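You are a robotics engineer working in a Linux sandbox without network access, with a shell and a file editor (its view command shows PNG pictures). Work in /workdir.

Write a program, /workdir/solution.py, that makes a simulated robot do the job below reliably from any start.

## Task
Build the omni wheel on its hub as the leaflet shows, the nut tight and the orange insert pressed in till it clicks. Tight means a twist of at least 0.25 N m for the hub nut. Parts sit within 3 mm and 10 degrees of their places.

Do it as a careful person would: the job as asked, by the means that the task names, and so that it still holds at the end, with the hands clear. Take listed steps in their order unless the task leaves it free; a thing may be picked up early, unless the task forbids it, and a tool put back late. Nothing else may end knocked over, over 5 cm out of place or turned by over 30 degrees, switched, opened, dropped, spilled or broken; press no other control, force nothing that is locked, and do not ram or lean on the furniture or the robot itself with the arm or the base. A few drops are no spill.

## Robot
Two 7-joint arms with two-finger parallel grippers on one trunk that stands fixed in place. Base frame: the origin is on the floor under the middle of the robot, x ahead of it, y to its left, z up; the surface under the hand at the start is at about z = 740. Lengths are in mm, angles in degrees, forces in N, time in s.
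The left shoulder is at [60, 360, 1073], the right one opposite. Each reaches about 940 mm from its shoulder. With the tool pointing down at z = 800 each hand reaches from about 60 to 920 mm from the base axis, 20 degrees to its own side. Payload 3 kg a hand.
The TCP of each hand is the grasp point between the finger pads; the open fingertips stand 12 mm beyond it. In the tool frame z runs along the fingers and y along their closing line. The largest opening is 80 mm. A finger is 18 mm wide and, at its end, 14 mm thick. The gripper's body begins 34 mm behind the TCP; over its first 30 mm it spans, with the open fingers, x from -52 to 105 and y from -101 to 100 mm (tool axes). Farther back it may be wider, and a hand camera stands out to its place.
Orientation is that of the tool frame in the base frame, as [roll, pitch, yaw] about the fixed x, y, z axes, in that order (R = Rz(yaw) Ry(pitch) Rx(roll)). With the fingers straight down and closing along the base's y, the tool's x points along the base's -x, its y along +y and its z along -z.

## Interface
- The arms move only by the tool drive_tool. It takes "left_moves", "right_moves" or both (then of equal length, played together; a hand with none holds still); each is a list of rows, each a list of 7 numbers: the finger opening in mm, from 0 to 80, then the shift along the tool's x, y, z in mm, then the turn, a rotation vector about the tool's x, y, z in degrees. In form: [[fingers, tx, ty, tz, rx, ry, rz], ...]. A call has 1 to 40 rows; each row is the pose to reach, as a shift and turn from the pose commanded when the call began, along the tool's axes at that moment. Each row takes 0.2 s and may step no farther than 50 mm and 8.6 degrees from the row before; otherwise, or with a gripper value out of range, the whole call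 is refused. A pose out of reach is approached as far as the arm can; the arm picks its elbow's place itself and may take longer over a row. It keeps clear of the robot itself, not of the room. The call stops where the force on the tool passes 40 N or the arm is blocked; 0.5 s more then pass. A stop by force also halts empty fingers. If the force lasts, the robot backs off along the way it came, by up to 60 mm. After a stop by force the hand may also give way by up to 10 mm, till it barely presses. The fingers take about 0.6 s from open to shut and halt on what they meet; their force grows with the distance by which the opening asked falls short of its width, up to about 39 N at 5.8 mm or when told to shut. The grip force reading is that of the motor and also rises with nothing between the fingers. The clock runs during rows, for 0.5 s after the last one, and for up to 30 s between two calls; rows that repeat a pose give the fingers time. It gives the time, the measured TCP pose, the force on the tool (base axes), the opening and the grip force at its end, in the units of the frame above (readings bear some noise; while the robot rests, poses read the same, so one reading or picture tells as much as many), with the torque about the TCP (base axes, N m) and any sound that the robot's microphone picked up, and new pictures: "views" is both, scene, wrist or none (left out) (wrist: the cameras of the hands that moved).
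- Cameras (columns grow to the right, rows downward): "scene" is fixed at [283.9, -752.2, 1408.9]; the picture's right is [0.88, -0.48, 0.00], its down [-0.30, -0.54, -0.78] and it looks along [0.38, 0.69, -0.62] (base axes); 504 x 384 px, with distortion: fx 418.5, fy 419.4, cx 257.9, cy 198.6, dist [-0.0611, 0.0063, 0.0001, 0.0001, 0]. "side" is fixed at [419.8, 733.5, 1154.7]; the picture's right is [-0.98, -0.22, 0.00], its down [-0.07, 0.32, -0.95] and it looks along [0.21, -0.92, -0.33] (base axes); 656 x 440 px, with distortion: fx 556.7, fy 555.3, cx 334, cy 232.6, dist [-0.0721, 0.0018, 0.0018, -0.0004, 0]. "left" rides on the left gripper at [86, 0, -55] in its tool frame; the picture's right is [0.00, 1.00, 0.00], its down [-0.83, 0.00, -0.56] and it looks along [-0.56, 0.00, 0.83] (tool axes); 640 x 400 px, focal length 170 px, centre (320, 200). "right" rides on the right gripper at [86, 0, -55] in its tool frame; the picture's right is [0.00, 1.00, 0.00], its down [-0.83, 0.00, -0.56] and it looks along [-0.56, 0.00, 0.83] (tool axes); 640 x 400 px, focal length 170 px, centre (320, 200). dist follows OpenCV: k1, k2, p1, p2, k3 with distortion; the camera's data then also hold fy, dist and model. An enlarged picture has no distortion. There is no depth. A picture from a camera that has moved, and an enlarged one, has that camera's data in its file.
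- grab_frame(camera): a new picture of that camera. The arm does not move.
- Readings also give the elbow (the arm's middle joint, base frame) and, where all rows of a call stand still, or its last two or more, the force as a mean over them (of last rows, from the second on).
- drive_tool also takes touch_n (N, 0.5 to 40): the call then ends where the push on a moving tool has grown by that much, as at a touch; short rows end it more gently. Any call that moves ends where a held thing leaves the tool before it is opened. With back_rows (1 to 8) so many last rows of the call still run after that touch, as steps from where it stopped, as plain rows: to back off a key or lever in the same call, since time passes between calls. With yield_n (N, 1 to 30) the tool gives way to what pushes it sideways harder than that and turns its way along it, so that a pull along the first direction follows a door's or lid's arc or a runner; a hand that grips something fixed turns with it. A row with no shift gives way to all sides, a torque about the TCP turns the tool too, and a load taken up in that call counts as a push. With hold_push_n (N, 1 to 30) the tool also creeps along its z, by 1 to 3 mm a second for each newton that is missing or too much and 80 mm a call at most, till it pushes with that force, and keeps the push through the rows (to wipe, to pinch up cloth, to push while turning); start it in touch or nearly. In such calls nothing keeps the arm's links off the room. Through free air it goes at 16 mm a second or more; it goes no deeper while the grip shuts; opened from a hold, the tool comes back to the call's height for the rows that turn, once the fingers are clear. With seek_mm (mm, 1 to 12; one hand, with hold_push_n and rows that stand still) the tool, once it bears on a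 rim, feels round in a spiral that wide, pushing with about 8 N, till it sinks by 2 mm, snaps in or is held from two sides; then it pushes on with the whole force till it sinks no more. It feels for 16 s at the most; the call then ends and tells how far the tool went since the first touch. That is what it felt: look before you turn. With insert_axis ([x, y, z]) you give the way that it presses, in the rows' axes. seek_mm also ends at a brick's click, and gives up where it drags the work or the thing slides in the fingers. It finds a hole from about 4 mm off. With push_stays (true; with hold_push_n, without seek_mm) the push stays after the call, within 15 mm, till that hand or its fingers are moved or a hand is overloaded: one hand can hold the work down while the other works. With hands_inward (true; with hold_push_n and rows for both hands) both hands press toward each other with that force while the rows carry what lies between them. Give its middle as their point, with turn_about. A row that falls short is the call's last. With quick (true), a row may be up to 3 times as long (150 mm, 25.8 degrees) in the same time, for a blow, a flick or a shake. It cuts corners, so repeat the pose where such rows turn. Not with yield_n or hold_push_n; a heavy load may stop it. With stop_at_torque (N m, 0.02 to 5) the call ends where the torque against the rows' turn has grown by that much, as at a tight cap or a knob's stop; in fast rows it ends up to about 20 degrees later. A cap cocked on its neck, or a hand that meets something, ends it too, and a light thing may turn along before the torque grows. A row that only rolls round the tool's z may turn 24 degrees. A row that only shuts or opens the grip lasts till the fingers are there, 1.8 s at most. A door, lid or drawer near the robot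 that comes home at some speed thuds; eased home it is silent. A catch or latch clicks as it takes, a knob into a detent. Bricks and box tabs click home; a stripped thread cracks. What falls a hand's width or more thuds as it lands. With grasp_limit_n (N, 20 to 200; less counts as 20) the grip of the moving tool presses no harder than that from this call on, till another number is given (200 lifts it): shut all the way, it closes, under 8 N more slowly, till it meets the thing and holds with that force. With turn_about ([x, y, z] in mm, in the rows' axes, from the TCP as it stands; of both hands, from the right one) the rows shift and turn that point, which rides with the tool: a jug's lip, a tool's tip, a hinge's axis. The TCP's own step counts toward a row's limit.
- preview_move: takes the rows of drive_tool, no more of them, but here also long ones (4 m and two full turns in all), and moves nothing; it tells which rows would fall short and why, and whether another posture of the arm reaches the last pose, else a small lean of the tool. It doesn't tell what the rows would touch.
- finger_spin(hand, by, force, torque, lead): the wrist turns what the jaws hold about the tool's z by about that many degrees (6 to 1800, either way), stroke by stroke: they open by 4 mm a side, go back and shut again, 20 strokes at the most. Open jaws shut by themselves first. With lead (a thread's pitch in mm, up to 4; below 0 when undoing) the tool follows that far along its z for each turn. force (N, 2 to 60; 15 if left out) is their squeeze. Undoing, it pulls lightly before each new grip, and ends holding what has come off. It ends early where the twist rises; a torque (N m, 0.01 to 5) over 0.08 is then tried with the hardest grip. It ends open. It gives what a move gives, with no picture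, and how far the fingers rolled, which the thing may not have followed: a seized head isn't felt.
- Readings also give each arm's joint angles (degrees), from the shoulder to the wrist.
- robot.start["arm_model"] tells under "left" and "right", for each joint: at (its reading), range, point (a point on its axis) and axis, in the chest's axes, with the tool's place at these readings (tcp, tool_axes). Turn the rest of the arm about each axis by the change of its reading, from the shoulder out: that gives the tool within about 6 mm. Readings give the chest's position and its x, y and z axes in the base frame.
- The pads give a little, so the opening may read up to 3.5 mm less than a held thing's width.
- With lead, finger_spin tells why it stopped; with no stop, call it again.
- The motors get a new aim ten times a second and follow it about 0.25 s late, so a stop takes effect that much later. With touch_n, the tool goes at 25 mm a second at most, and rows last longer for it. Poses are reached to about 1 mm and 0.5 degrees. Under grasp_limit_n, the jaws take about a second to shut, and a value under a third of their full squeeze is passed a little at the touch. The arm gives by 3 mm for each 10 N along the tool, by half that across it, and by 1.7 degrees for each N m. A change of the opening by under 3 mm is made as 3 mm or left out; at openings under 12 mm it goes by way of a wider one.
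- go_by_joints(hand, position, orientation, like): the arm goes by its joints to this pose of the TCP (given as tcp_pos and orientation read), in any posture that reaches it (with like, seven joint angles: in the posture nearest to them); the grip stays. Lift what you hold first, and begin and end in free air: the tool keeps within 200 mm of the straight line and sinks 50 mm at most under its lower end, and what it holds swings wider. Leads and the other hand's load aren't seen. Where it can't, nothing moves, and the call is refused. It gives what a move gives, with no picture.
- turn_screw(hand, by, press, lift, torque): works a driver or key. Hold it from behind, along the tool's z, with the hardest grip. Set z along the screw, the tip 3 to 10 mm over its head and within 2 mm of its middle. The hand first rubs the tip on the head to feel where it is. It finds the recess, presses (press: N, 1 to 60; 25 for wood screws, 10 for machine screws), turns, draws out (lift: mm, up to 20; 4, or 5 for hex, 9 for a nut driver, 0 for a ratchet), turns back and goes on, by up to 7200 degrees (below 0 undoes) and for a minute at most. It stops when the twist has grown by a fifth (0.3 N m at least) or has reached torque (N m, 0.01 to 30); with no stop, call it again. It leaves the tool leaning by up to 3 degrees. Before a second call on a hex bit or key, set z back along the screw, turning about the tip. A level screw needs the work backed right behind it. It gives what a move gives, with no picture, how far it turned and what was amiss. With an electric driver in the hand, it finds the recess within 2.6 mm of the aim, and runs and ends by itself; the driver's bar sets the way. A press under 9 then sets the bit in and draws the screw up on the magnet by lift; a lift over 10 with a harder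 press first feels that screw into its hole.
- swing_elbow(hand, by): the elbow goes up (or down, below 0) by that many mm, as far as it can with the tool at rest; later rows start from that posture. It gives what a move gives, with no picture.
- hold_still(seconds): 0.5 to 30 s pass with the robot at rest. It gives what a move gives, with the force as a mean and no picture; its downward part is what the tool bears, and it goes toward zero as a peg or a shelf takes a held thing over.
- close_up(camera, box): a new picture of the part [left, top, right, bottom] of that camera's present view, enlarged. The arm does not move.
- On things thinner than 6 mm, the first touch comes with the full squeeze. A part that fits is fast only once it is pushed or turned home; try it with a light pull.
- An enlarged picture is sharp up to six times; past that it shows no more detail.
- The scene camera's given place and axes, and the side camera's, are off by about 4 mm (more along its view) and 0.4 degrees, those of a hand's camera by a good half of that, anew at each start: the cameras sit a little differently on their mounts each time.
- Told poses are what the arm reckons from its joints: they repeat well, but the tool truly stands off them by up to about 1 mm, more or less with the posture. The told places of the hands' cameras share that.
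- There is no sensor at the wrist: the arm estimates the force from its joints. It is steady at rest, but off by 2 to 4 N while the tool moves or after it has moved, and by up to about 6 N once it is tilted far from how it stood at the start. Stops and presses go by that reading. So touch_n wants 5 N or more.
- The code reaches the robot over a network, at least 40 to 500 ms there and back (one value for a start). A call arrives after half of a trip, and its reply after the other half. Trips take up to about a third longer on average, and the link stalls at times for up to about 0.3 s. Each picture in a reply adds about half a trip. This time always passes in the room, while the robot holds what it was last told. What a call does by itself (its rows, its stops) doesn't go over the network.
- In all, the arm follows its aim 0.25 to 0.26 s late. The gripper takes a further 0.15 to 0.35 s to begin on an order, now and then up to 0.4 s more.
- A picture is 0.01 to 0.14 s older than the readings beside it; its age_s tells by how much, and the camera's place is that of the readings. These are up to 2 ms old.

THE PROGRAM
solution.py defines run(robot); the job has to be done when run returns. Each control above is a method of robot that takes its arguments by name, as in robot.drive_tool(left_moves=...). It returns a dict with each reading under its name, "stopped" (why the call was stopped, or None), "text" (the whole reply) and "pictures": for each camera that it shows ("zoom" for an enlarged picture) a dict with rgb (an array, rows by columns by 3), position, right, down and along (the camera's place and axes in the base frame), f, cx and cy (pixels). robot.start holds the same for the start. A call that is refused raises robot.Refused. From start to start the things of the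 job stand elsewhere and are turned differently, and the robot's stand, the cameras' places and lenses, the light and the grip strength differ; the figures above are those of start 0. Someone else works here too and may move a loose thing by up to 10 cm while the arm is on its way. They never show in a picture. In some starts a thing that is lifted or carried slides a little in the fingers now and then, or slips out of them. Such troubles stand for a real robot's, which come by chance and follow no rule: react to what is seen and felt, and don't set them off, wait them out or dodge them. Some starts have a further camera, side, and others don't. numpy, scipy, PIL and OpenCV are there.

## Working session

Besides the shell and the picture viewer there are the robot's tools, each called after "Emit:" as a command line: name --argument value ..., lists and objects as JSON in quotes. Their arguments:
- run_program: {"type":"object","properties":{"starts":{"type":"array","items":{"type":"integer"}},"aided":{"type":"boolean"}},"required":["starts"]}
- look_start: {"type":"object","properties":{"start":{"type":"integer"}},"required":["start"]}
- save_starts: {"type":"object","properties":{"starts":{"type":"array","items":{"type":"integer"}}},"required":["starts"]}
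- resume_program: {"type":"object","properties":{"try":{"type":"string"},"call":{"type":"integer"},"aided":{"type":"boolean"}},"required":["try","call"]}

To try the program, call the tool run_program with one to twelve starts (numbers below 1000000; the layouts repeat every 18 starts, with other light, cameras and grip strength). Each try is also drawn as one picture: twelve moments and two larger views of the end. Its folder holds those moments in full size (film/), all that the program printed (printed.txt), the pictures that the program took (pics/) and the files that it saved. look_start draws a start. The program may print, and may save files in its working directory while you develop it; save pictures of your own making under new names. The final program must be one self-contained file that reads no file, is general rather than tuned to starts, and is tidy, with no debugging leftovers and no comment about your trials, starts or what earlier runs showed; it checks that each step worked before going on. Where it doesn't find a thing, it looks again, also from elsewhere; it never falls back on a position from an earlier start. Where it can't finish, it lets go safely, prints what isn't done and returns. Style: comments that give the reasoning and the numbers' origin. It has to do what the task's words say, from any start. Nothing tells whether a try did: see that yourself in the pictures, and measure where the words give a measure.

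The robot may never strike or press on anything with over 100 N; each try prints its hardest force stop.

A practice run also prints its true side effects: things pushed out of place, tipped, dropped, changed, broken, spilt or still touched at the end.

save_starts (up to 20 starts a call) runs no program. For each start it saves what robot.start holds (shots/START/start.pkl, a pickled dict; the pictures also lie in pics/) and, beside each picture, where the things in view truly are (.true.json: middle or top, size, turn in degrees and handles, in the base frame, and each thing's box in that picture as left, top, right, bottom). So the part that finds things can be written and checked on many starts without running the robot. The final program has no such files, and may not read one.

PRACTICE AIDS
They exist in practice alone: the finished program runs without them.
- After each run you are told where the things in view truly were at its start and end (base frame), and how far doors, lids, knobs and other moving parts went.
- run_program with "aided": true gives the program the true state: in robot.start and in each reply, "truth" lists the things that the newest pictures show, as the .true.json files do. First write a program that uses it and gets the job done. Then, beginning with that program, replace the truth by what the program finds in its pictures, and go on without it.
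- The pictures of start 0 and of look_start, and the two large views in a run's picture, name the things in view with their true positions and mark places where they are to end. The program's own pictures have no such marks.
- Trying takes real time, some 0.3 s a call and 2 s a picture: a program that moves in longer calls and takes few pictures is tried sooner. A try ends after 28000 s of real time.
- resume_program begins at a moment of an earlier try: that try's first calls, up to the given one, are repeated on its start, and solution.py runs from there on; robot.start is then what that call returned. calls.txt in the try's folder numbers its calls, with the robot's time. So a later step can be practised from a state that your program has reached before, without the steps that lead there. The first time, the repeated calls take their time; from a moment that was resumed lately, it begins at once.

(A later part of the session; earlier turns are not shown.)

Emit:
run_program --starts '[6,8,11,14,15]'

```text
start 6: the program ran to its end; ended at 153 s after 96 calls; force stops 0; side effects: none; picture: runs/029_start6/film.png
truly, at the start (base frame, mm): white middle plate middle [794.0, 227.0, 755.0], turned -89.0 degrees; blue top plate middle [765.0, -203.0, 749.0], turned -122.0 degrees; red roller middle [431.0, 55.0, 750.0], turned 10.0 degrees; red roller middle [798.0, -73.0, 750.0], turned 98.0 degrees; red roller middle [454.0, -45.0, 750.0], turned 68.0 degrees; red roller middle [645.0, 325.0, 750.0], turned -85.0 degrees; red roller middle [412.0, 155.0, 750.0], turned 12.0 degrees; red roller middle [701.0, 222.0, 750.0], turned 168.0 degrees; red roller middle [523.0, -50.0, 750.0], turned -179.0 degrees; red roller middle [644.0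, -263.0, 750.0], turned 114.0 degrees; red roller middle [580.0, -6.0, 750.0], turned 21.0 degrees; red roller middle [638.0, -321.0, 750.0], turned 73.0 degrees; red roller middle [482.0, 93.0, 750.0], turned 174.0 degrees; red roller middle [482.0, -139.0, 750.0], turned 29.0 degrees; hub nut middle [596.0, 66.0, 745.0], turned -117.0 degrees; orange hub insert middle [480.0, 188.0, 749.0], turned -9.0 degrees
truly, at the end (base frame, mm): white middle plate middle [794.0, 227.0, 755.0], turned -89.0 degrees; blue top plate middle [765.0, -203.0, 749.0], turned -122.0 degrees; red roller middle [431.0, 55.0, 750.0], turned 10.0 degrees; red roller middle [798.0, -73.0, 750.0], turned 98.0 degrees; red roller middle [454.0, -45.0, 750.0], turned 68.0 degrees; red roller middle [645.0, 325.0, 750.0], turned -85.0 degrees; red roller middle [412.0, 155.0, 750.0], turned 12.0 degrees; red roller middle [701.0, 222.0, 750.0], turned 168.0 degrees; red roller middle [523.0, -50.0, 750.0], turned -179.0 degrees; red roller middle [644.0, -263.0, 750.0], turned 114.0 degrees; red roller middle [580.0, -6.0, 750.0], turned 21.0 degrees; red roller middle [638.0, -321.0, 750.0], turned 73.0 degrees; red roller middle [482.0, 93.0, 750.0], turned 174.0 degrees; red roller middle [482.0, -139.0, 750.0], turned 29.0 degrees; hub nut middle [596.0, 66.0, 745.0], turned -117.0 degrees; orange hub insert middle [690.0, 10.0, 825.0], turned -28.0 degrees
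True

start 8: the program ran to its end; ended at 150 s after 70 calls; force stops 0; side effects: none; picture: runs/029_start8/film.png
truly, at the start (base frame, mm): white middle plate middle [769.0, 56.0, 755.0], turned -85.0 degrees; blue top plate middle [773.0, -254.0, 749.0], turned -106.0 degrees; red roller middle [433.0, -44.0, 750.0], turned 108.0 degrees; red roller middle [518.0, 16.0, 750.0], turned 69.0 degrees; red roller middle [529.0, -230.0, 750.0], turned 49.0 degrees; red roller middle [460.0, 35.0, 750.0], turned -18.0 degrees; red roller middle [511.0, 173.0, 750.0], turned -164.0 degrees; red roller middle [657.0, 172.0, 753.0], turned 3.0 degrees; red roller middle [479.0, -337.0, 750.0], turned -11.0 degrees; red roller middle [827.0, -50.0, 750.0], turned -7.0 degrees; red roller middle [566.0, -391.0, 750.0], turned -20.0 degrees; red roller middle [580.0, -115.0, 750.0], turned -6.0 degrees; red roller middle [423.0, -134.0, 750.0], turned 134.0 degrees; red roller middle [761.0, -385.0, 750.0], turned 162.0 degrees; hub nut middle [517.0, -116.0, 745.0], turned -63.0 degrees; orange hub insert middle [503.0, -234.0, 749.0], turned 65.0 degrees
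truly, at the end (base frame, mm): white middle plate middle [769.0, 56.0, 755.0], turned -85.0 degrees; blue top plate middle [773.0, -254.0, 749.0], turned -106.0 degrees; red roller middle [433.0, -44.0, 750.0], turned 108.0 degrees; red roller middle [518.0, 16.0, 750.0], turned 69.0 degrees; red roller middle [531.0, -226.0, 750.0], turned 45.0 degrees; red roller middle [460.0, 35.0, 750.0], turned -18.0 degrees; red roller middle [511.0, 173.0, 750.0], turned -164.0 degrees; red roller middle [657.0, 172.0, 753.0], turned 3.0 degrees; red roller middle [479.0, -337.0, 750.0], turned -11.0 degrees; red roller middle [827.0, -50.0, 750.0], turned -7.0 degrees; red roller middle [566.0, -391.0, 750.0], turned -20.0 degrees; red roller middle [580.0, -115.0, 750.0], turned -6.0 degrees; red roller middle [423.0, -134.0, 750.0], turned 134.0 degrees; red roller middle [761.0, -385.0, 750.0], turned 162.0 degrees; hub nut middle [517.0, -116.0, 745.0], turned -63.0 degrees; orange hub insert middle [690.0, -90.0, 825.0], turned 87.0 degrees
True

start 11: the program ran to its end; ended at 149 s after 74 calls; force stops 0; side effects: none; picture: runs/029_start11/film.png
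truly, at the start (base frame, mm): white middle plate middle [753.0, 151.0, 755.0], turned -87.0 degrees; blue top plate middle [756.0, -227.0, 749.0], turned 4.0 degrees; red roller middle [761.0, 254.0, 750.0], turned -63.0 degrees; red roller middle [813.0, 29.0, 750.0], turned 133.0 degrees; red roller middle [793.0, -37.0, 750.0], turned 66.0 degrees; red roller middle [505.0, 145.0, 750.0], turned -64.0 degrees; red roller middle [553.0, -47.0, 750.0], turned -17.0 degrees; red roller middle [654.0, 313.0, 750.0], turned -107.0 degrees; red roller middle [419.0, -98.0, 750.0], turned -12.0 degrees; red roller middle [504.0, -248.0, 750.0], turned -33.0 degrees; red roller middle [461.0, -48.0, 750.0], turned 7.0 degrees; red roller middle [606.0, -189.0, 758.0], turned -62.0 degrees; red roller middle [514.0, -133.0, 750.0], turned 131.0 degrees; red roller middle [731.0, -334.0, 750.0], turned 54.0 degrees; hub nut middle [523.0, 57.0, 745.0], turned -33.0 degrees; orange hub insert middle [712.0, -93.0, 749.0], turned -90.0 degrees
truly, at the end (base frame, mm): white middle plate middle [753.0, 151.0, 755.0], turned -87.0 degrees; blue top plate middle [756.0, -227.0, 749.0], turned 4.0 degrees; red roller middle [761.0, 254.0, 750.0], turned -63.0 degrees; red roller middle [813.0, 29.0, 750.0], turned 133.0 degrees; red roller middle [793.0, -37.0, 750.0], turned 66.0 degrees; red roller middle [505.0, 145.0, 750.0], turned -64.0 degrees; red roller middle [553.0, -47.0, 750.0], turned -17.0 degrees; red roller middle [654.0, 313.0, 750.0], turned -107.0 degrees; red roller middle [419.0, -98.0, 750.0], turned -12.0 degrees; red roller middle [504.0, -248.0, 750.0], turned -33.0 degrees; red roller middle [461.0, -48.0, 750.0], turned 7.0 degrees; red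 roller middle [606.0, -189.0, 758.0], turned -62.0 degrees; red roller middle [514.0, -133.0, 750.0], turned 131.0 degrees; red roller middle [731.0, -334.0, 750.0], turned 54.0 degrees; hub nut middle [523.0, 57.0, 745.0], turned -33.0 degrees; orange hub insert middle [690.0, 10.0, 825.0], turned -91.0 degrees
True

start 14: the program ran to its end; ended at 171 s after 102 calls; force stops 0; side effects: none; picture: runs/029_start14/film.png
truly, at the start (base frame, mm): white middle plate middle [777.0, 349.0, 755.0], turned 74.0 degrees; blue top plate middle [775.0, -116.0, 749.0], turned -112.0 degrees; red roller middle [710.0, 213.0, 750.0], turned -92.0 degrees; red roller middle [567.0, 397.0, 750.0], turned 128.0 degrees; red roller middle [588.0, 153.0, 750.0], turned -82.0 degrees; red roller middle [554.0, 62.0, 750.0], turned 105.0 degrees; red roller middle [516.0, 293.0, 750.0], turned -55.0 degrees; red roller middle [834.0, 232.0, 750.0], turned -78.0 degrees; red roller middle [696.0, -236.0, 750.0], turned 134.0 degrees; red roller middle [418.0, -68.0, 750.0], turned -57.0 degrees; red roller middle [485.0, -42.0, 750.0], turned -124.0 degrees; red roller middle [523.0, 199.0, 750.0], turned -65.0 degrees; red roller middle [452.0, 78.0, 750.0], turned 82.0 degrees; red roller middle [558.0, -45.0, 750.0], turned 165.0 degrees; hub nut middle [797.0, 54.0, 745.0], turned 20.0 degrees; orange hub insert middle [800.0, 135.0, 749.0], turned -147.0 degrees
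truly, at the end (base frame, mm): white middle plate middle [777.0, 349.0, 755.0], turned 74.0 degrees; blue top plate middle [775.0, -116.0, 749.0], turned -112.0 degrees; red roller middle [710.0, 213.0, 750.0], turned -92.0 degrees; red roller middle [567.0, 397.0, 750.0], turned 128.0 degrees; red roller middle [588.0, 153.0, 750.0], turned -82.0 degrees; red roller middle [554.0, 62.0, 750.0], turned 105.0 degrees; red roller middle [516.0, 293.0, 750.0], turned -55.0 degrees; red roller middle [834.0, 232.0, 750.0], turned -78.0 degrees; red roller middle [696.0, -236.0, 750.0], turned 134.0 degrees; red roller middle [418.0, -68.0, 750.0], turned -57.0 degrees; red roller middle [485.0, -42.0, 750.0], turned -124.0 degrees; red roller middle [523.0, 199.0, 750.0], turned -65.0 degrees; red roller middle [452.0, 78.0, 750.0], turned 82.0 degrees; red roller middle [558.0, -45.0, 750.0], turned 165.0 degrees; hub nut middle [797.0, 54.0, 745.0], turned 20.0 degrees; orange hub insert middle [690.0, 110.0, 825.0], turned -150.0 degrees
True

start 15: the program crashed; ended at 107 s after 50 calls; force stops 0; side effects: none; picture: runs/029_start15/film.png
truly, at the start (base frame, mm): white middle plate middle [764.0, 379.0, 755.0], turned 147.0 degrees; blue top plate middle [799.0, -116.0, 749.0], turned 179.0 degrees; red roller middle [494.0, 244.0, 750.0], turned -92.0 degrees; red roller middle [501.0, 203.0, 750.0], turned -99.0 degrees; red roller middle [754.0, 212.0, 750.0], turned -44.0 degrees; red roller middle [824.0, 189.0, 750.0], turned 180.0 degrees; red roller middle [793.0, 99.0, 750.0], turned -79.0 degrees; red roller middle [720.0, 220.0, 750.0], turned 146.0 degrees; red roller middle [675.0, -229.0, 750.0], turned -93.0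 degrees; red roller middle [615.0, -205.0, 750.0], turned 20.0 degrees; red roller middle [529.0, 138.0, 750.0], turned -98.0 degrees; red roller middle [496.0, -37.0, 750.0], turned 98.0 degrees; red roller middle [738.0, 14.0, 750.0], turned -5.0 degrees; red roller middle [444.0, 188.0, 750.0], turned -11.0 degrees; hub nut middle [608.0, 148.0, 745.0], turned -143.0 degrees; orange hub insert middle [522.0, 51.0, 749.0], turned -28.0 degrees
truly, at the end (base frame, mm): white middle plate middle [764.0, 379.0, 755.0], turned 147.0 degrees; blue top plate middle [799.0, -116.0, 749.0], turned 179.0 degrees; red roller middle [494.0, 244.0, 750.0], turned -92.0 degrees; red roller middle [501.0, 203.0, 750.0], turned -99.0 degrees; red roller middle [754.0, 212.0, 750.0], turned -44.0 degrees; red roller middle [824.0, 189.0, 750.0], turned 180.0 degrees; red roller middle [793.0, 99.0, 750.0], turned -79.0 degrees; red roller middle [720.0, 220.0, 750.0], turned 146.0 degrees; red roller middle [675.0, -229.0, 750.0], turned -93.0 degrees; red roller middle [615.0, -205.0, 750.0], turned 20.0 degrees; red roller middle [529.0, 138.0, 750.0], turned -98.0 degrees; red roller middle [496.0, -37.0, 750.0], turned 98.0 degrees; red roller middle [738.0, 14.0, 750.0], turned -5.0 degrees; red roller middle [444.0, 188.0, 750.0], turned -11.0 degrees; hub nut middle [608.0, 148.0, 745.0], turned -143.0 degrees; orange hub insert middle [460.0, 29.0, 749.0], turned -44.0 degrees
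Traceback (most recent call last):
  File "solution.py", line 1716, in run
    b.mount_insert()
    ~~~~~~~~~~~~~~^^
  File "solution.py", line 1510, in mount_insert
    arm, goal = plan.arm, self.fetch(plan)
                          ~~~~~~~~~~^^^^^^
  File "solution.py", line 1428, in fetch
    self.pick(plan)
    ~~~~~~~~~^^^^^^
  File "solution.py", line 1662, in g
    r = f(s, *a, **k)
  File "solution.py", line 1202, in pick
    raise Trouble(f"the {part.shape.name} is no longer where it was")
<run_path>.Trouble: the insert is no longer where it was
```

```bash
cd /workdir; for r in 029_start6 029_start14; do echo == $r; sed -n '/fit hub/,$p' runs/$r/log.txt | grep -v "from\|touch\|held" | cut -c1-150; done
```

```text
== 029_start6
[  49  101.2]    fit hub 0.95 [687.87   8.9  772.4 ] h29.9 t0.0 d[ 0.09  0.09 -0.09][-0.  0. -0.]
[  49  101.2] PICK insert left c0.1 w25 o37 [478.46 186.93 739.61] h-7.1 t0.0 -> [689.25   9.   815.35] lean [ 0. -0.] [-0.  0.] yaw 53 30
[  51  105.3]    fit insert 0.83 [478.38 186.9  740.01] h-9.9 t0.1 d[-0.07 -0.05  0.41][ 0.01 -0.15 -2.86]
[  53  107.6]    aligned [ 0.05 -0.72  0.01][-0.2  -0.3  -0.14]
[  57  114.8]    fit insert 0.94 [689.1   10.7  832.45] h34.6 t0.6 d[-0.26  1.    0.13][-0.29 -0.27  3.83]
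[  61  118.2]    aligned [0.28 0.03 0.05][0.08 0.12 0.27]
[  62  120.0]    lowered by 9.5 f6: [688.3   7.7 842.8]
[  63  120.0]    fit insert 0.89 [688.42   8.21 821.29] h24.7 t0.5 d[ 0.08 -0.56 -0.16][-0.31  0.11 -4.84]
[  72  127.2]    aligned [-0.16 -0.91 -0.71][-0.31  0.03  0.02]
[  73  129.0]    lowered by 10.0 f6: [688.3   7.5 842.7]
[  74  129.0]    fit insert 0.93 [688.44   8.81 821.3 ] h29.9 t0.6 d[0.39 0.39 0.1 ][ 0.28 -0.11  0.05]
[  83  136.1]    aligned [-0.09  0.43 -0.19][-0.08 -0.28 -0.03]
[  84  138.0]    lowered by 9.5 f6: [688.2   8.  837.4]
[  85  138.0]    fit insert 0.86 [688.39   8.83 815.88] h28.1 t0.2 d[-0.31 -0.25 -0.11][-0.19  0.19 -1.84]
[  91  145.8]    aligned [-0.17  0.02 -0.01][ 0.   0.2 -0. ]
[  92  147.8]    lowered by 8.0 f5: [688.3   8.8 847.4]
[  93  150.7]    ! drive_tool None snap [-8.1, 6.0, 24.4] [0.3, -0.3, -0.4]
[  96  153.4]    fit insert 0.95 [687.75   8.81 815.08] h30.8 t0.1 d[-0.14 -0.01  0.09][-0.07 -0.11  0.94]
== 029_start14
[  48  100.6]    fit hub 1.00 [691.96 110.21 773.77] h30.0 t0.0 d[ 0.25 -0.05 -0.03][ 0. -0. -0.]
[  48  100.6] PICK insert left c0.3 w25 o37 [802.1  134.58 740.69] h27.6 t0.0 -> [690.38 110.37 815.67] lean [-0.29 -6.99] [-0. -7.] yaw 178 180
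[  50  104.1]    fit insert 0.94 [802.12 135.05 741.37] h32.9 t0.6 d[0.23 0.4  0.67][ 0.05 -0.58  5.27]
[  52  106.9]    aligned [-0.08 -0.63  0.04][0.2  0.1  0.01]
[  56  113.3]    fit insert 0.81 [690.27 111.24 832.46] h141.9 t0.8 d[ 0.02 -0.68  0.6 ][-0.5   0.09 -8.27]
[  56  113.3]    fit insert 0.83 [690.23 111.24 832.47] h148.7 t0.9 d[-8.04 -5.36  3.05][-6.46 10.13 -1.37]
[  56  113.3]    fit insert 0.86 [690.22 111.28 832.44] h148.5 t1.0 d[-4.21 -3.18  1.19][-0.57 -0.16 -1.66]
[  56  113.3]    fit insert 0.83 [690.24 111.24 832.46] h149.2 t0.8 d[-0.2  -0.8   0.34][  5.81 -10.44  -1.07]
[  56  113.3]    fit insert 0.83 [690.21 111.21 832.45] h149.5 t0.8 d[-6.61 -4.53  7.74][-6.26 10.24 -0.62]
[  56  113.3]    fit insert 0.86 [690.2  111.28 832.42] h148.5 t1.0 d[-3.65 -2.88  6.13][-0.57 -0.15 -1.63]
[  56  113.3]    fit insert 0.80 [690.2  111.22 832.42] h149.6 t0.7 d[-0.54 -1.    5.29][  5.9  -10.38  -0.61]
[  56  113.3]    fit insert 0.84 [690.24 111.27 832.47] h148.6 t1.0 d[-3.94 -3.01  1.42][-6.63 10.11 -1.41]
[  56  113.3]    fit insert 0.81 [690.24 111.22 832.48] h149.7 t0.8 d[ 0.04 -0.65  0.62][-0.24 -0.13 -0.48]
[  56  113.3]    fit insert 0.85 [690.28 111.32 832.48] h148.4 t1.2 d[4.11 1.6  0.79][  5.31 -10.47  -1.95]
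[  56  113.3]    fit insert 0.83 [690.23 111.24 832.47] h148.7 t0.9 d[-2.53 -2.18  6.15][-6.42 10.15 -1.31]
[  56  113.3]    fit insert 0.80 [690.21 111.24 832.44] h148.9 t0.8 d[ 0.61 -0.36  5.54][-0.25 -0.09 -1.29]
[  56  113.3]    fit insert 0.80 [690.26 111.14 832.45] h94.9 t0.3 d[3.68 1.52 5.73][ 10.54  -6.24 -55.06]
[  56  113.3]    fit insert 0.83 [690.25 111.24 832.5 ] h149.5 t0.9 d[ 0.13 -0.62 -0.18][-6.38 10.13 -0.51]
[  56  113.3]    fit insert 0.83 [690.25 111.25 832.49] h148.8 t0.9 d[4.33 1.81 0.02][-0.34 -0.17 -1.33]
[  56  113.3]    fit insert 0.81 [690.25 111.23 832.48] h149.2 t0.8 d[8.4  4.18 1.23][  5.83 -10.45  -1.06]
[  56  113.3]    fit insert 0.48 [690.11 110.79 834.17] h-179.5 t14.8 d[1.76 0.81 6.15][ 2.57 -1.67 30.3 ]
[  56  113.3]    fit insert 0.43 [680.93 111.04 822.78] h154.7 t12.4 d[12.75  6.93 -4.81][  5.97 -10.36   5.03]
[  56  113.3]    fit insert 0.50 [705.12 108.48 831.61] h176.2 t29.5 d[-5.82 -0.82  2.41][-0.51 18.43 25.75]
[  63  121.3]    aligned [ 0.24  0.   -0.33][ 0.2   0.46 -0.27]
[  64  123.1]    lowered by 9.9 f6: [691.2 109.8 845. ]
[  65  123.1]    fit insert 0.87 [692.25 109.76 822.76] h157.9 t0.5 d[0.04 0.8  0.21][ 0.6  -0.65  7.49]
[  72  131.0]    aligned [ 0.36 -0.28 -0.57][-0.06  0.08  0.02]
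[  73  132.6]    lowered by 10.1 f6: [691.1 110.8 845.8]
[  74  132.6]    fit insert 0.81 [692.57 111.1  823.13] h145.6 t0.2 d[ 0.09 -0.55 -0.44][-0.19  0.05 -4.38]
[  74  132.6]    fit insert 0.84 [692.53 111.02 823.07] h150.2 t0.5 d[-7.98 -5.3   1.95][-5.92 10.67  0.32]
[  74  132.6]    fit insert 0.83 [692.55 111.02 823.07] h149.7 t0.5 d[-4.18 -3.02  0.15][ 0.21  0.39 -0.26]
[  74  132.6]    fit insert 0.81 [692.51 111.07 823.02] h147.8 t0.4 d[-0.06 -0.61 -0.74][ 6.24 -9.86 -2.26]
[  74  132.6]    fit insert 0.85 [692.51 110.98 823.05] h150.4 t0.7 d[-6.53 -4.44  6.64][-5.72 10.76  0.5 ]
[  74  132.6]    fit insert 0.83 [692.47 111.04 822.99] h148.6 t0.4 d[-3.52 -2.71  5.03][ 0.09  0.3  -1.38]
[  74  132.6]    fit insert 0.82 [692.48 111.05 822.98] h148.2 t0.4 d[-0.35 -0.82  4.22][ 6.32 -9.86 -1.9 ]
[  74  132.6]    fit insert 0.82 [692.53 111.03 823.07] h150.3 t0.5 d[-3.94 -2.88  0.29][-5.96 10.64  0.35]
[  74  132.6]    fit insert 0.84 [692.58 111.03 823.09] h150.1 t0.5 d[ 0.05 -0.49 -0.49][0.11 0.4  0.06]
[  74  132.6]    fit insert 0.82 [692.5  111.05 823.01] h148.8 t0.4 d[ 4.22  1.97 -0.35][ 6.29 -9.91 -1.33]
[  74  132.6]    fit insert 0.85 [692.52 110.99 823.05] h150.1 t0.6 d[-2.49 -2.02  4.97][-5.79 10.73  0.21]
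[  74  132.6]    fit insert 0.85 [692.55 110.91 823.06] h95.0 t1.2 d[ 0.6  -0.08  4.45][  0.3    1.09 -55.01]
[  74  132.6]    fit insert 0.80 [692.55 111.   823.06] h151.1 t0.7 d[3.83 1.75 4.66][ 6.33 -9.82  1.06]
[  74  132.6]    fit insert 0.81 [692.56 111.01 823.08] h151.1 t0.6 d[ 0.07 -0.45 -1.37][-5.81 10.79  1.22]
[  74  132.6]    fit insert 0.81 [692.58 110.99 823.11] h151.3 t0.7 d[ 4.28  2.08 -1.12][0.35 0.5  1.33]
[  74  132.6]    fit insert 0.83 [692.7  110.87 823.17] h98.4 t1.7 d[8.22 4.57 0.15][ 10.61  -5.17 -51.4 ]
[  74  132.6]    fit insert 0.58 [689.48 110.72 824.83] h171.0 t21.6 d[4.3  2.32 4.41][ 5.19 -8.42 21.94]
[  74  132.6]    fit insert 0.53 [691.71 109.79 824.68] h178.8 t16.2 d[5.02 3.86 5.4 ][  9.81 -13.23  29.43]
[  74  132.6]    fit insert 0.53 [706.39 110.23 821.3 ] h173.2 t29.3 d[-3.68 -1.59  0.45][-3.67 17.03 23.55]
[  78  137.9]    aligned [ 0.19 -0.25 -0.58][-0.04  0.23  0.12]
[  79  139.7]    lowered by 10.4 f6: [690.8 109.9 844.6]
[  80  139.7]    fit insert 0.84 [692.07 109.88 822.41] h154.7 t0.3 d[-0.07  0.41  0.48][ 0.34 -0.14  4.76]
[  80  139.7]    fit insert 0.84 [692.1  109.88 822.47] h154.9 t0.4 d[-7.67 -4.99  2.94][-6.04  9.86  5.12]
[  80  139.7]    fit insert 0.83 [692.16 109.92 822.48] h155.0 t0.2 d[-4.18 -2.54  1.19][ 0.28 -0.15  5.07]
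[  80  139.7]    fit insert 0.80 [692.18 109.92 822.44] h155.3 t0.3 d[-0.43  0.12  0.31][  6.79 -10.05   5.32]
[  80  139.7]    fit insert 0.81 [692.08 109.88 822.44] h154.7 t0.4 d[-6.28 -4.07  7.62][-6.05  9.9   4.89]
[  80  139.7]    fit insert 0.82 [692.14 109.9  822.4 ] h154.9 t0.4 d[-3.62 -2.19  6.07][0.41 0.08 5.04]
[  80  139.7]    fit insert 0.82 [692.17 109.91 822.44] h155.3 t0.3 d[-0.73 -0.15  5.3 ][  6.76 -10.08   5.29]
[  80  139.7]    fit insert 0.85 [691.97 109.85 822.41] h153.1 t0.5 d[-3.75 -2.18  1.19][-6.14  9.6   3.27]
[  80  139.7]    fit insert 0.83 [692.15 109.9  822.47] h154.8 t0.4 d[-0.14  0.35  0.53][ 0.41 -0.07  4.94]
[  80  139.7]    fit insert 0.83 [692.16 109.89 822.43] h155.2 t0.4 d[3.64 3.03 0.71][  6.91 -10.05   5.22]
[  80  139.7]    fit insert 0.82 [692.1  109.89 822.43] h154.8 t0.3 d[-2.44 -1.36  5.95][-6.12  9.96  5.01]
[  80  139.7]    fit insert 0.84 [692.09 109.86 822.44] h154.7 t0.5 d[0.46 0.74 5.46][ 0.53 -0.11  4.85]
[  80  139.7]    fit insert 0.53 [689.7  110.1  814.31] h102.6 t15.9 d[ 6.93  4.74 -1.73][ -3.83   1.05 -47.39]
[  80  139.7]    fit insert 0.84 [692.08 109.88 822.45] h154.6 t0.4 d[ 0.03  0.49 -0.4 ][-6.07  9.81  4.79]
[  80  139.7]    fit insert 0.86 [692.   109.85 822.39] h153.4 t0.5 d[ 4.02  3.33 -0.18][ 0.52 -0.23  3.53]
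[  80  139.7]    fit insert 0.79 [692.17 109.93 822.34] h158.0 t0.6 d[7.74 5.87 1.02][ 6.63 -9.95  8.02]
[  80  139.7]    fit insert 0.62 [689.22 109.69 823.97] h113.1 t21.0 d[3.99 3.15 5.22][  7.61  -5.33 -35.48]
[  80  139.7]    fit insert 0.42 [693.42 111.08 817.11] h167.7 t2.3 d[ 3.97  1.88 -0.51][ 0.47  2.19 17.77]
[  80  139.7]    fit insert 0.58 [705.64 111.   819.59] h121.2 t32.2 d[-2.97 -1.56  0.48][-14.25  14.31 -24.35]
[  83  144.0]    aligned [-0.28 -0.01  0.06][-0.14  0.12  0.03]
[  84  145.6]    lowered by 9.0 f6: [691.  110.5 845.5]
[  85  145.6]    fit insert 0.82 [692.4  110.77 823.2 ] h149.8 t0.6 d[ 0.12 -0.34 -0.11][ 0.08  0.45 -0.16]
[  85  145.6]    fit insert 0.82 [692.37 110.77 823.16] h149.5 t0.6 d[-7.88 -5.06  2.31][-6.01 10.8  -0.43]
[  85  145.6]    fit insert 0.83 [692.38 110.75 823.17] h149.6 t0.7 d[-4.14 -2.83  0.53][ 0.23  0.55 -0.35]
[  85  145.6]    fit insert 0.83 [692.44 110.8  823.22] h144.6 t0.7 d[-0.17 -0.54 -0.28][ 6.34 -9.48 -5.43]
[  85  145.6]    fit insert 0.82 [692.33 110.78 823.12] h148.6 t0.6 d[-6.38 -4.24  6.97][-6.15 10.76 -1.31]
[  85  145.6]    fit insert 0.83 [692.37 110.75 823.14] h149.4 t0.7 d[-3.53 -2.51  5.45][ 0.21  0.58 -0.58]
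[  85  145.6]    fit insert 0.81 [692.38 110.75 823.16] h150.1 t0.7 d[-0.44 -0.7   4.66][ 6.24 -9.79  0.05]
[  85  145.6]    fit insert 0.82 [692.39 110.77 823.18] h149.8 t0.6 d[-3.84 -2.67  0.64][-6.02 10.79 -0.12]
[  85  145.6]    fit insert 0.83 [692.38 110.76 823.17] h149.7 t0.7 d[ 0.13 -0.32 -0.14][ 0.19  0.52 -0.26]
[  85  145.6]    fit insert 0.82 [692.4  110.77 823.17] h149.5 t0.7 d[4.15 2.03 0.06][ 6.22 -9.78 -0.54]
[  85  145.6]    fit insert 0.82 [692.37 110.76 823.17] h150.0 t0.6 d[-2.36 -1.83  5.33][-5.89 10.84  0.07]
[  85  145.6]    fit insert 0.82 [692.37 110.76 823.15] h149.6 t0.7 d[ 0.74 -0.01  4.79][ 0.11  0.54 -0.36]
[  85  145.6]    fit insert 0.82 [692.36 110.77 823.11] h148.9 t0.7 d[3.89 1.83 5.  ][ 6.19 -9.67 -1.15]
[  85  145.6]    fit insert 0.86 [692.45 110.73 823.25] h154.2 t1.0 d[ 0.15 -0.26 -0.96][-5.25 11.25  4.19]
[  85  145.6]    fit insert 0.82 [692.37 110.79 823.14] h148.8 t0.6 d[ 4.43  2.18 -0.84][-0.06  0.51 -1.18]
[  85  145.6]    fit insert 0.85 [692.49 110.65 823.25] h95.8 t1.5 d[8.3  4.6  0.49][ 10.62  -5.27 -53.93]
[  85  145.6]    fit insert 0.57 [689.14 110.6  824.51] h120.8 t20.5 d[4.58 2.43 4.3 ][  6.72  -5.38 -27.61]
[  85  145.6]    fit insert 0.33 [686.9  111.91 816.57] h167.2 t9.3 d[10.33  4.24 -2.45][ 2.62 -9.02 17.34]
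[  85  145.6]    fit insert 0.50 [706.75 110.1  822.32] h125.4 t28.3 d[-4.2  -2.01  1.6 ][ -8.99  13.68 -20.72]
[  90  151.7]    aligned [-0.31 -0.03 -0.03][-0.11 -0.03 -0.15]
[  91  153.9]    lowered by 9.9 f6: [690.8 109.8 840. ]
[  92  153.9]    fit insert 0.83 [692.1  110.28 817.54] h153.0 t0.5 d[-0.   -0.11 -0.15][0.37 0.06 2.88]
[  92  153.9]    fit insert 0.83 [692.16 110.34 817.6 ] h150.2 t0.2 d[-8.07 -4.96  2.34][-6.08 10.29  0.13]
[  92  153.9]    fit insert 0.81 [692.19 110.32 817.6 ] h149.5 t0.3 d[-4.33 -2.71  0.54][ 0.15  0.1  -0.62]
[  92  153.9]    fit insert 0.80 [692.15 110.29 817.54] h150.9 t0.5 d[-0.29 -0.29 -0.35][  6.37 -10.15   0.76]
[  92  153.9]    fit insert 0.91 [685.61 109.95 813.94] h148.6 t6.1 d[-1.92 -0.99  2.11][-2.33  5.65 -1.44]
[  92  153.9]    fit insert 0.93 [685.85 109.98 814.06] h148.2 t5.8 d[1.56 1.05 1.96][ 3.69 -4.48 -1.83]
[  92  153.9]    fit insert 0.81 [692.19 110.34 817.57] h150.8 t0.2 d[-0.65 -0.57  4.66][  6.07 -10.27   0.6 ]
[  92  153.9]    fit insert 0.81 [692.18 110.33 817.6 ] h149.9 t0.2 d[-4.03 -2.55  0.69][-6.08 10.32 -0.21]
[  92  153.9]    fit insert 0.84 [692.19 110.33 817.59] h149.9 t0.2 d[-0.06 -0.2  -0.1 ][ 0.08  0.07 -0.26]
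[  92  153.9]    fit insert 0.79 [692.2  110.33 817.59] h149.4 t0.3 d[3.97 2.19 0.09][  6.24 -10.14  -0.72]
[  92  153.9]    fit insert 0.93 [686.04 109.95 814.2 ] h148.7 t5.8 d[1.81 1.23 0.81][-2.51  5.94 -1.39]
[  92  153.9]    fit insert 0.93 [686.   110.   814.16] h148.1 t5.8 d[5.71 3.48 1.42][ 3.59 -4.45 -1.87]
[  92  153.9]    fit insert 0.79 [692.18 110.32 817.56] h149.4 t0.3 d[3.64 1.99 5.06][  6.25 -10.13  -0.72]
[  92  153.9]    fit insert 0.86 [692.18 110.34 817.6 ] h150.2 t0.2 d[ 0.04 -0.15 -0.96][-6.04 10.31  0.09]
[  92  153.9]    fit insert 0.86 [692.19 110.34 817.6 ] h150.2 t0.2 d[ 4.21  2.32 -0.73][0.05 0.04 0.07]
[  92  153.9]    fit insert 0.84 [692.19 110.34 817.58] h149.8 t0.2 d[8.27 4.72 0.5 ][  6.17 -10.23  -0.33]
[  92  153.9]    fit insert 0.91 [686.17 109.99 814.31] h148.6 t5.7 d[ 5.8   3.56 -0.72][-2.61  5.86 -1.47]
[  92  153.9]    fit insert 0.43 [702.02 110.79 816.45] h129.3 t14.6 d[-3.53 -2.65  3.09][ -9.06  11.55 -19.85]
[  92  153.9]    fit insert 0.41 [712.9  112.75 822.45] h117.3 t30.9 d[-9.32 -8.16  5.95][-16.59  10.04 -30.29]
[  97  162.8]    aligned [-0.46  0.11 -0.1 ][ 0.2   0.3  -0.21]
[  98  164.8]    lowered by 8.0 f5: [691.4 109.7 848.2]
[  99  167.8]    ! drive_tool None snap [-8.7, 4.6, 24.3] [-2.3, 0.4, 2.3]
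[ 102  170.5]    fit insert 0.97 [691.97 109.99 816.14] h26.1 t0.7 d[-0.1  -0.2  -0.16][ 0.65 -0.25 -3.94]
```

```bash
cd /workdir; ls; ls src w runs | head -120; wc -l src/*.py; cat build.sh
```

```text
base.py
build.sh
data
meas.py
mont.py
pics
runs
shots
solution.py
src
start0
tools.py
w
runs:
002_start0
003_start0
004_start0
005_start0
006_start0
007_start0
008_start0
009_start0
010_start0
011_start0
012_start0
013_start0
013_start1
013_start2
013_start3
013_start4
013_start5
013_start6
013_start7
013_start8
014_start10
014_start11
014_start12
014_start13
014_start14
014_start15
014_start16
014_start17
014_start9
015_start10
015_start14
016_start0
017_start0
018_start0
018_start10
019_start1
019_start10
019_start2
019_start3
019_start4
019_start5
020_start1
021_start1
022_start1
023_start2
024_start1
024_start11
024_start12
024_start13
024_start14
024_start15
024_start16
024_start17
024_start6
024_start7
024_start8
024_start9
025_start1
025_start11
025_start14
025_start6
025_start8
026_start11
026_start15
026_start6
026_start8
026_start9
027_start11
027_start15
027_start6
027_start8
027_start9
028_start11
028_start6
028_start9
029_start11
029_start14
029_start15
029_start6
029_start8

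src:
a_head.py
b_shapes.py
c_vision.py
d_arm.py
e_plan.py
f_job.py

w:
R0.pkl
R9.pkl
a.png
a1.png
a2.png
a3.png
a4.png
a5.png
a6.png
b.png
dev.py
ed.py
exp_survey.py
fits.py
ins.sh
m.png
m1.png
m2.png
m_right.png
m_scene.png
mos.py
o1
o1.txt
o2
o2.txt
p1.py
p2.py
r0.json
sol.py
  130 src/a_head.py
  172 src/b_shapes.py
  282 src/c_vision.py
  168 src/d_arm.py
  229 src/e_plan.py
  646 src/f_job.py
 1627 total
#!/bin/bash
# build.sh [dev] [extra file]
cd /workdir; cat src/*.py > solution.py
[ "$1" = dev ] && cat w/z_dev.py >> solution.py
[ -n "$2" ] && cat "$2" >> solution.py
python -c "import ast;ast.parse(open('/workdir/solution.py').read())"; wc -l solution.py
```

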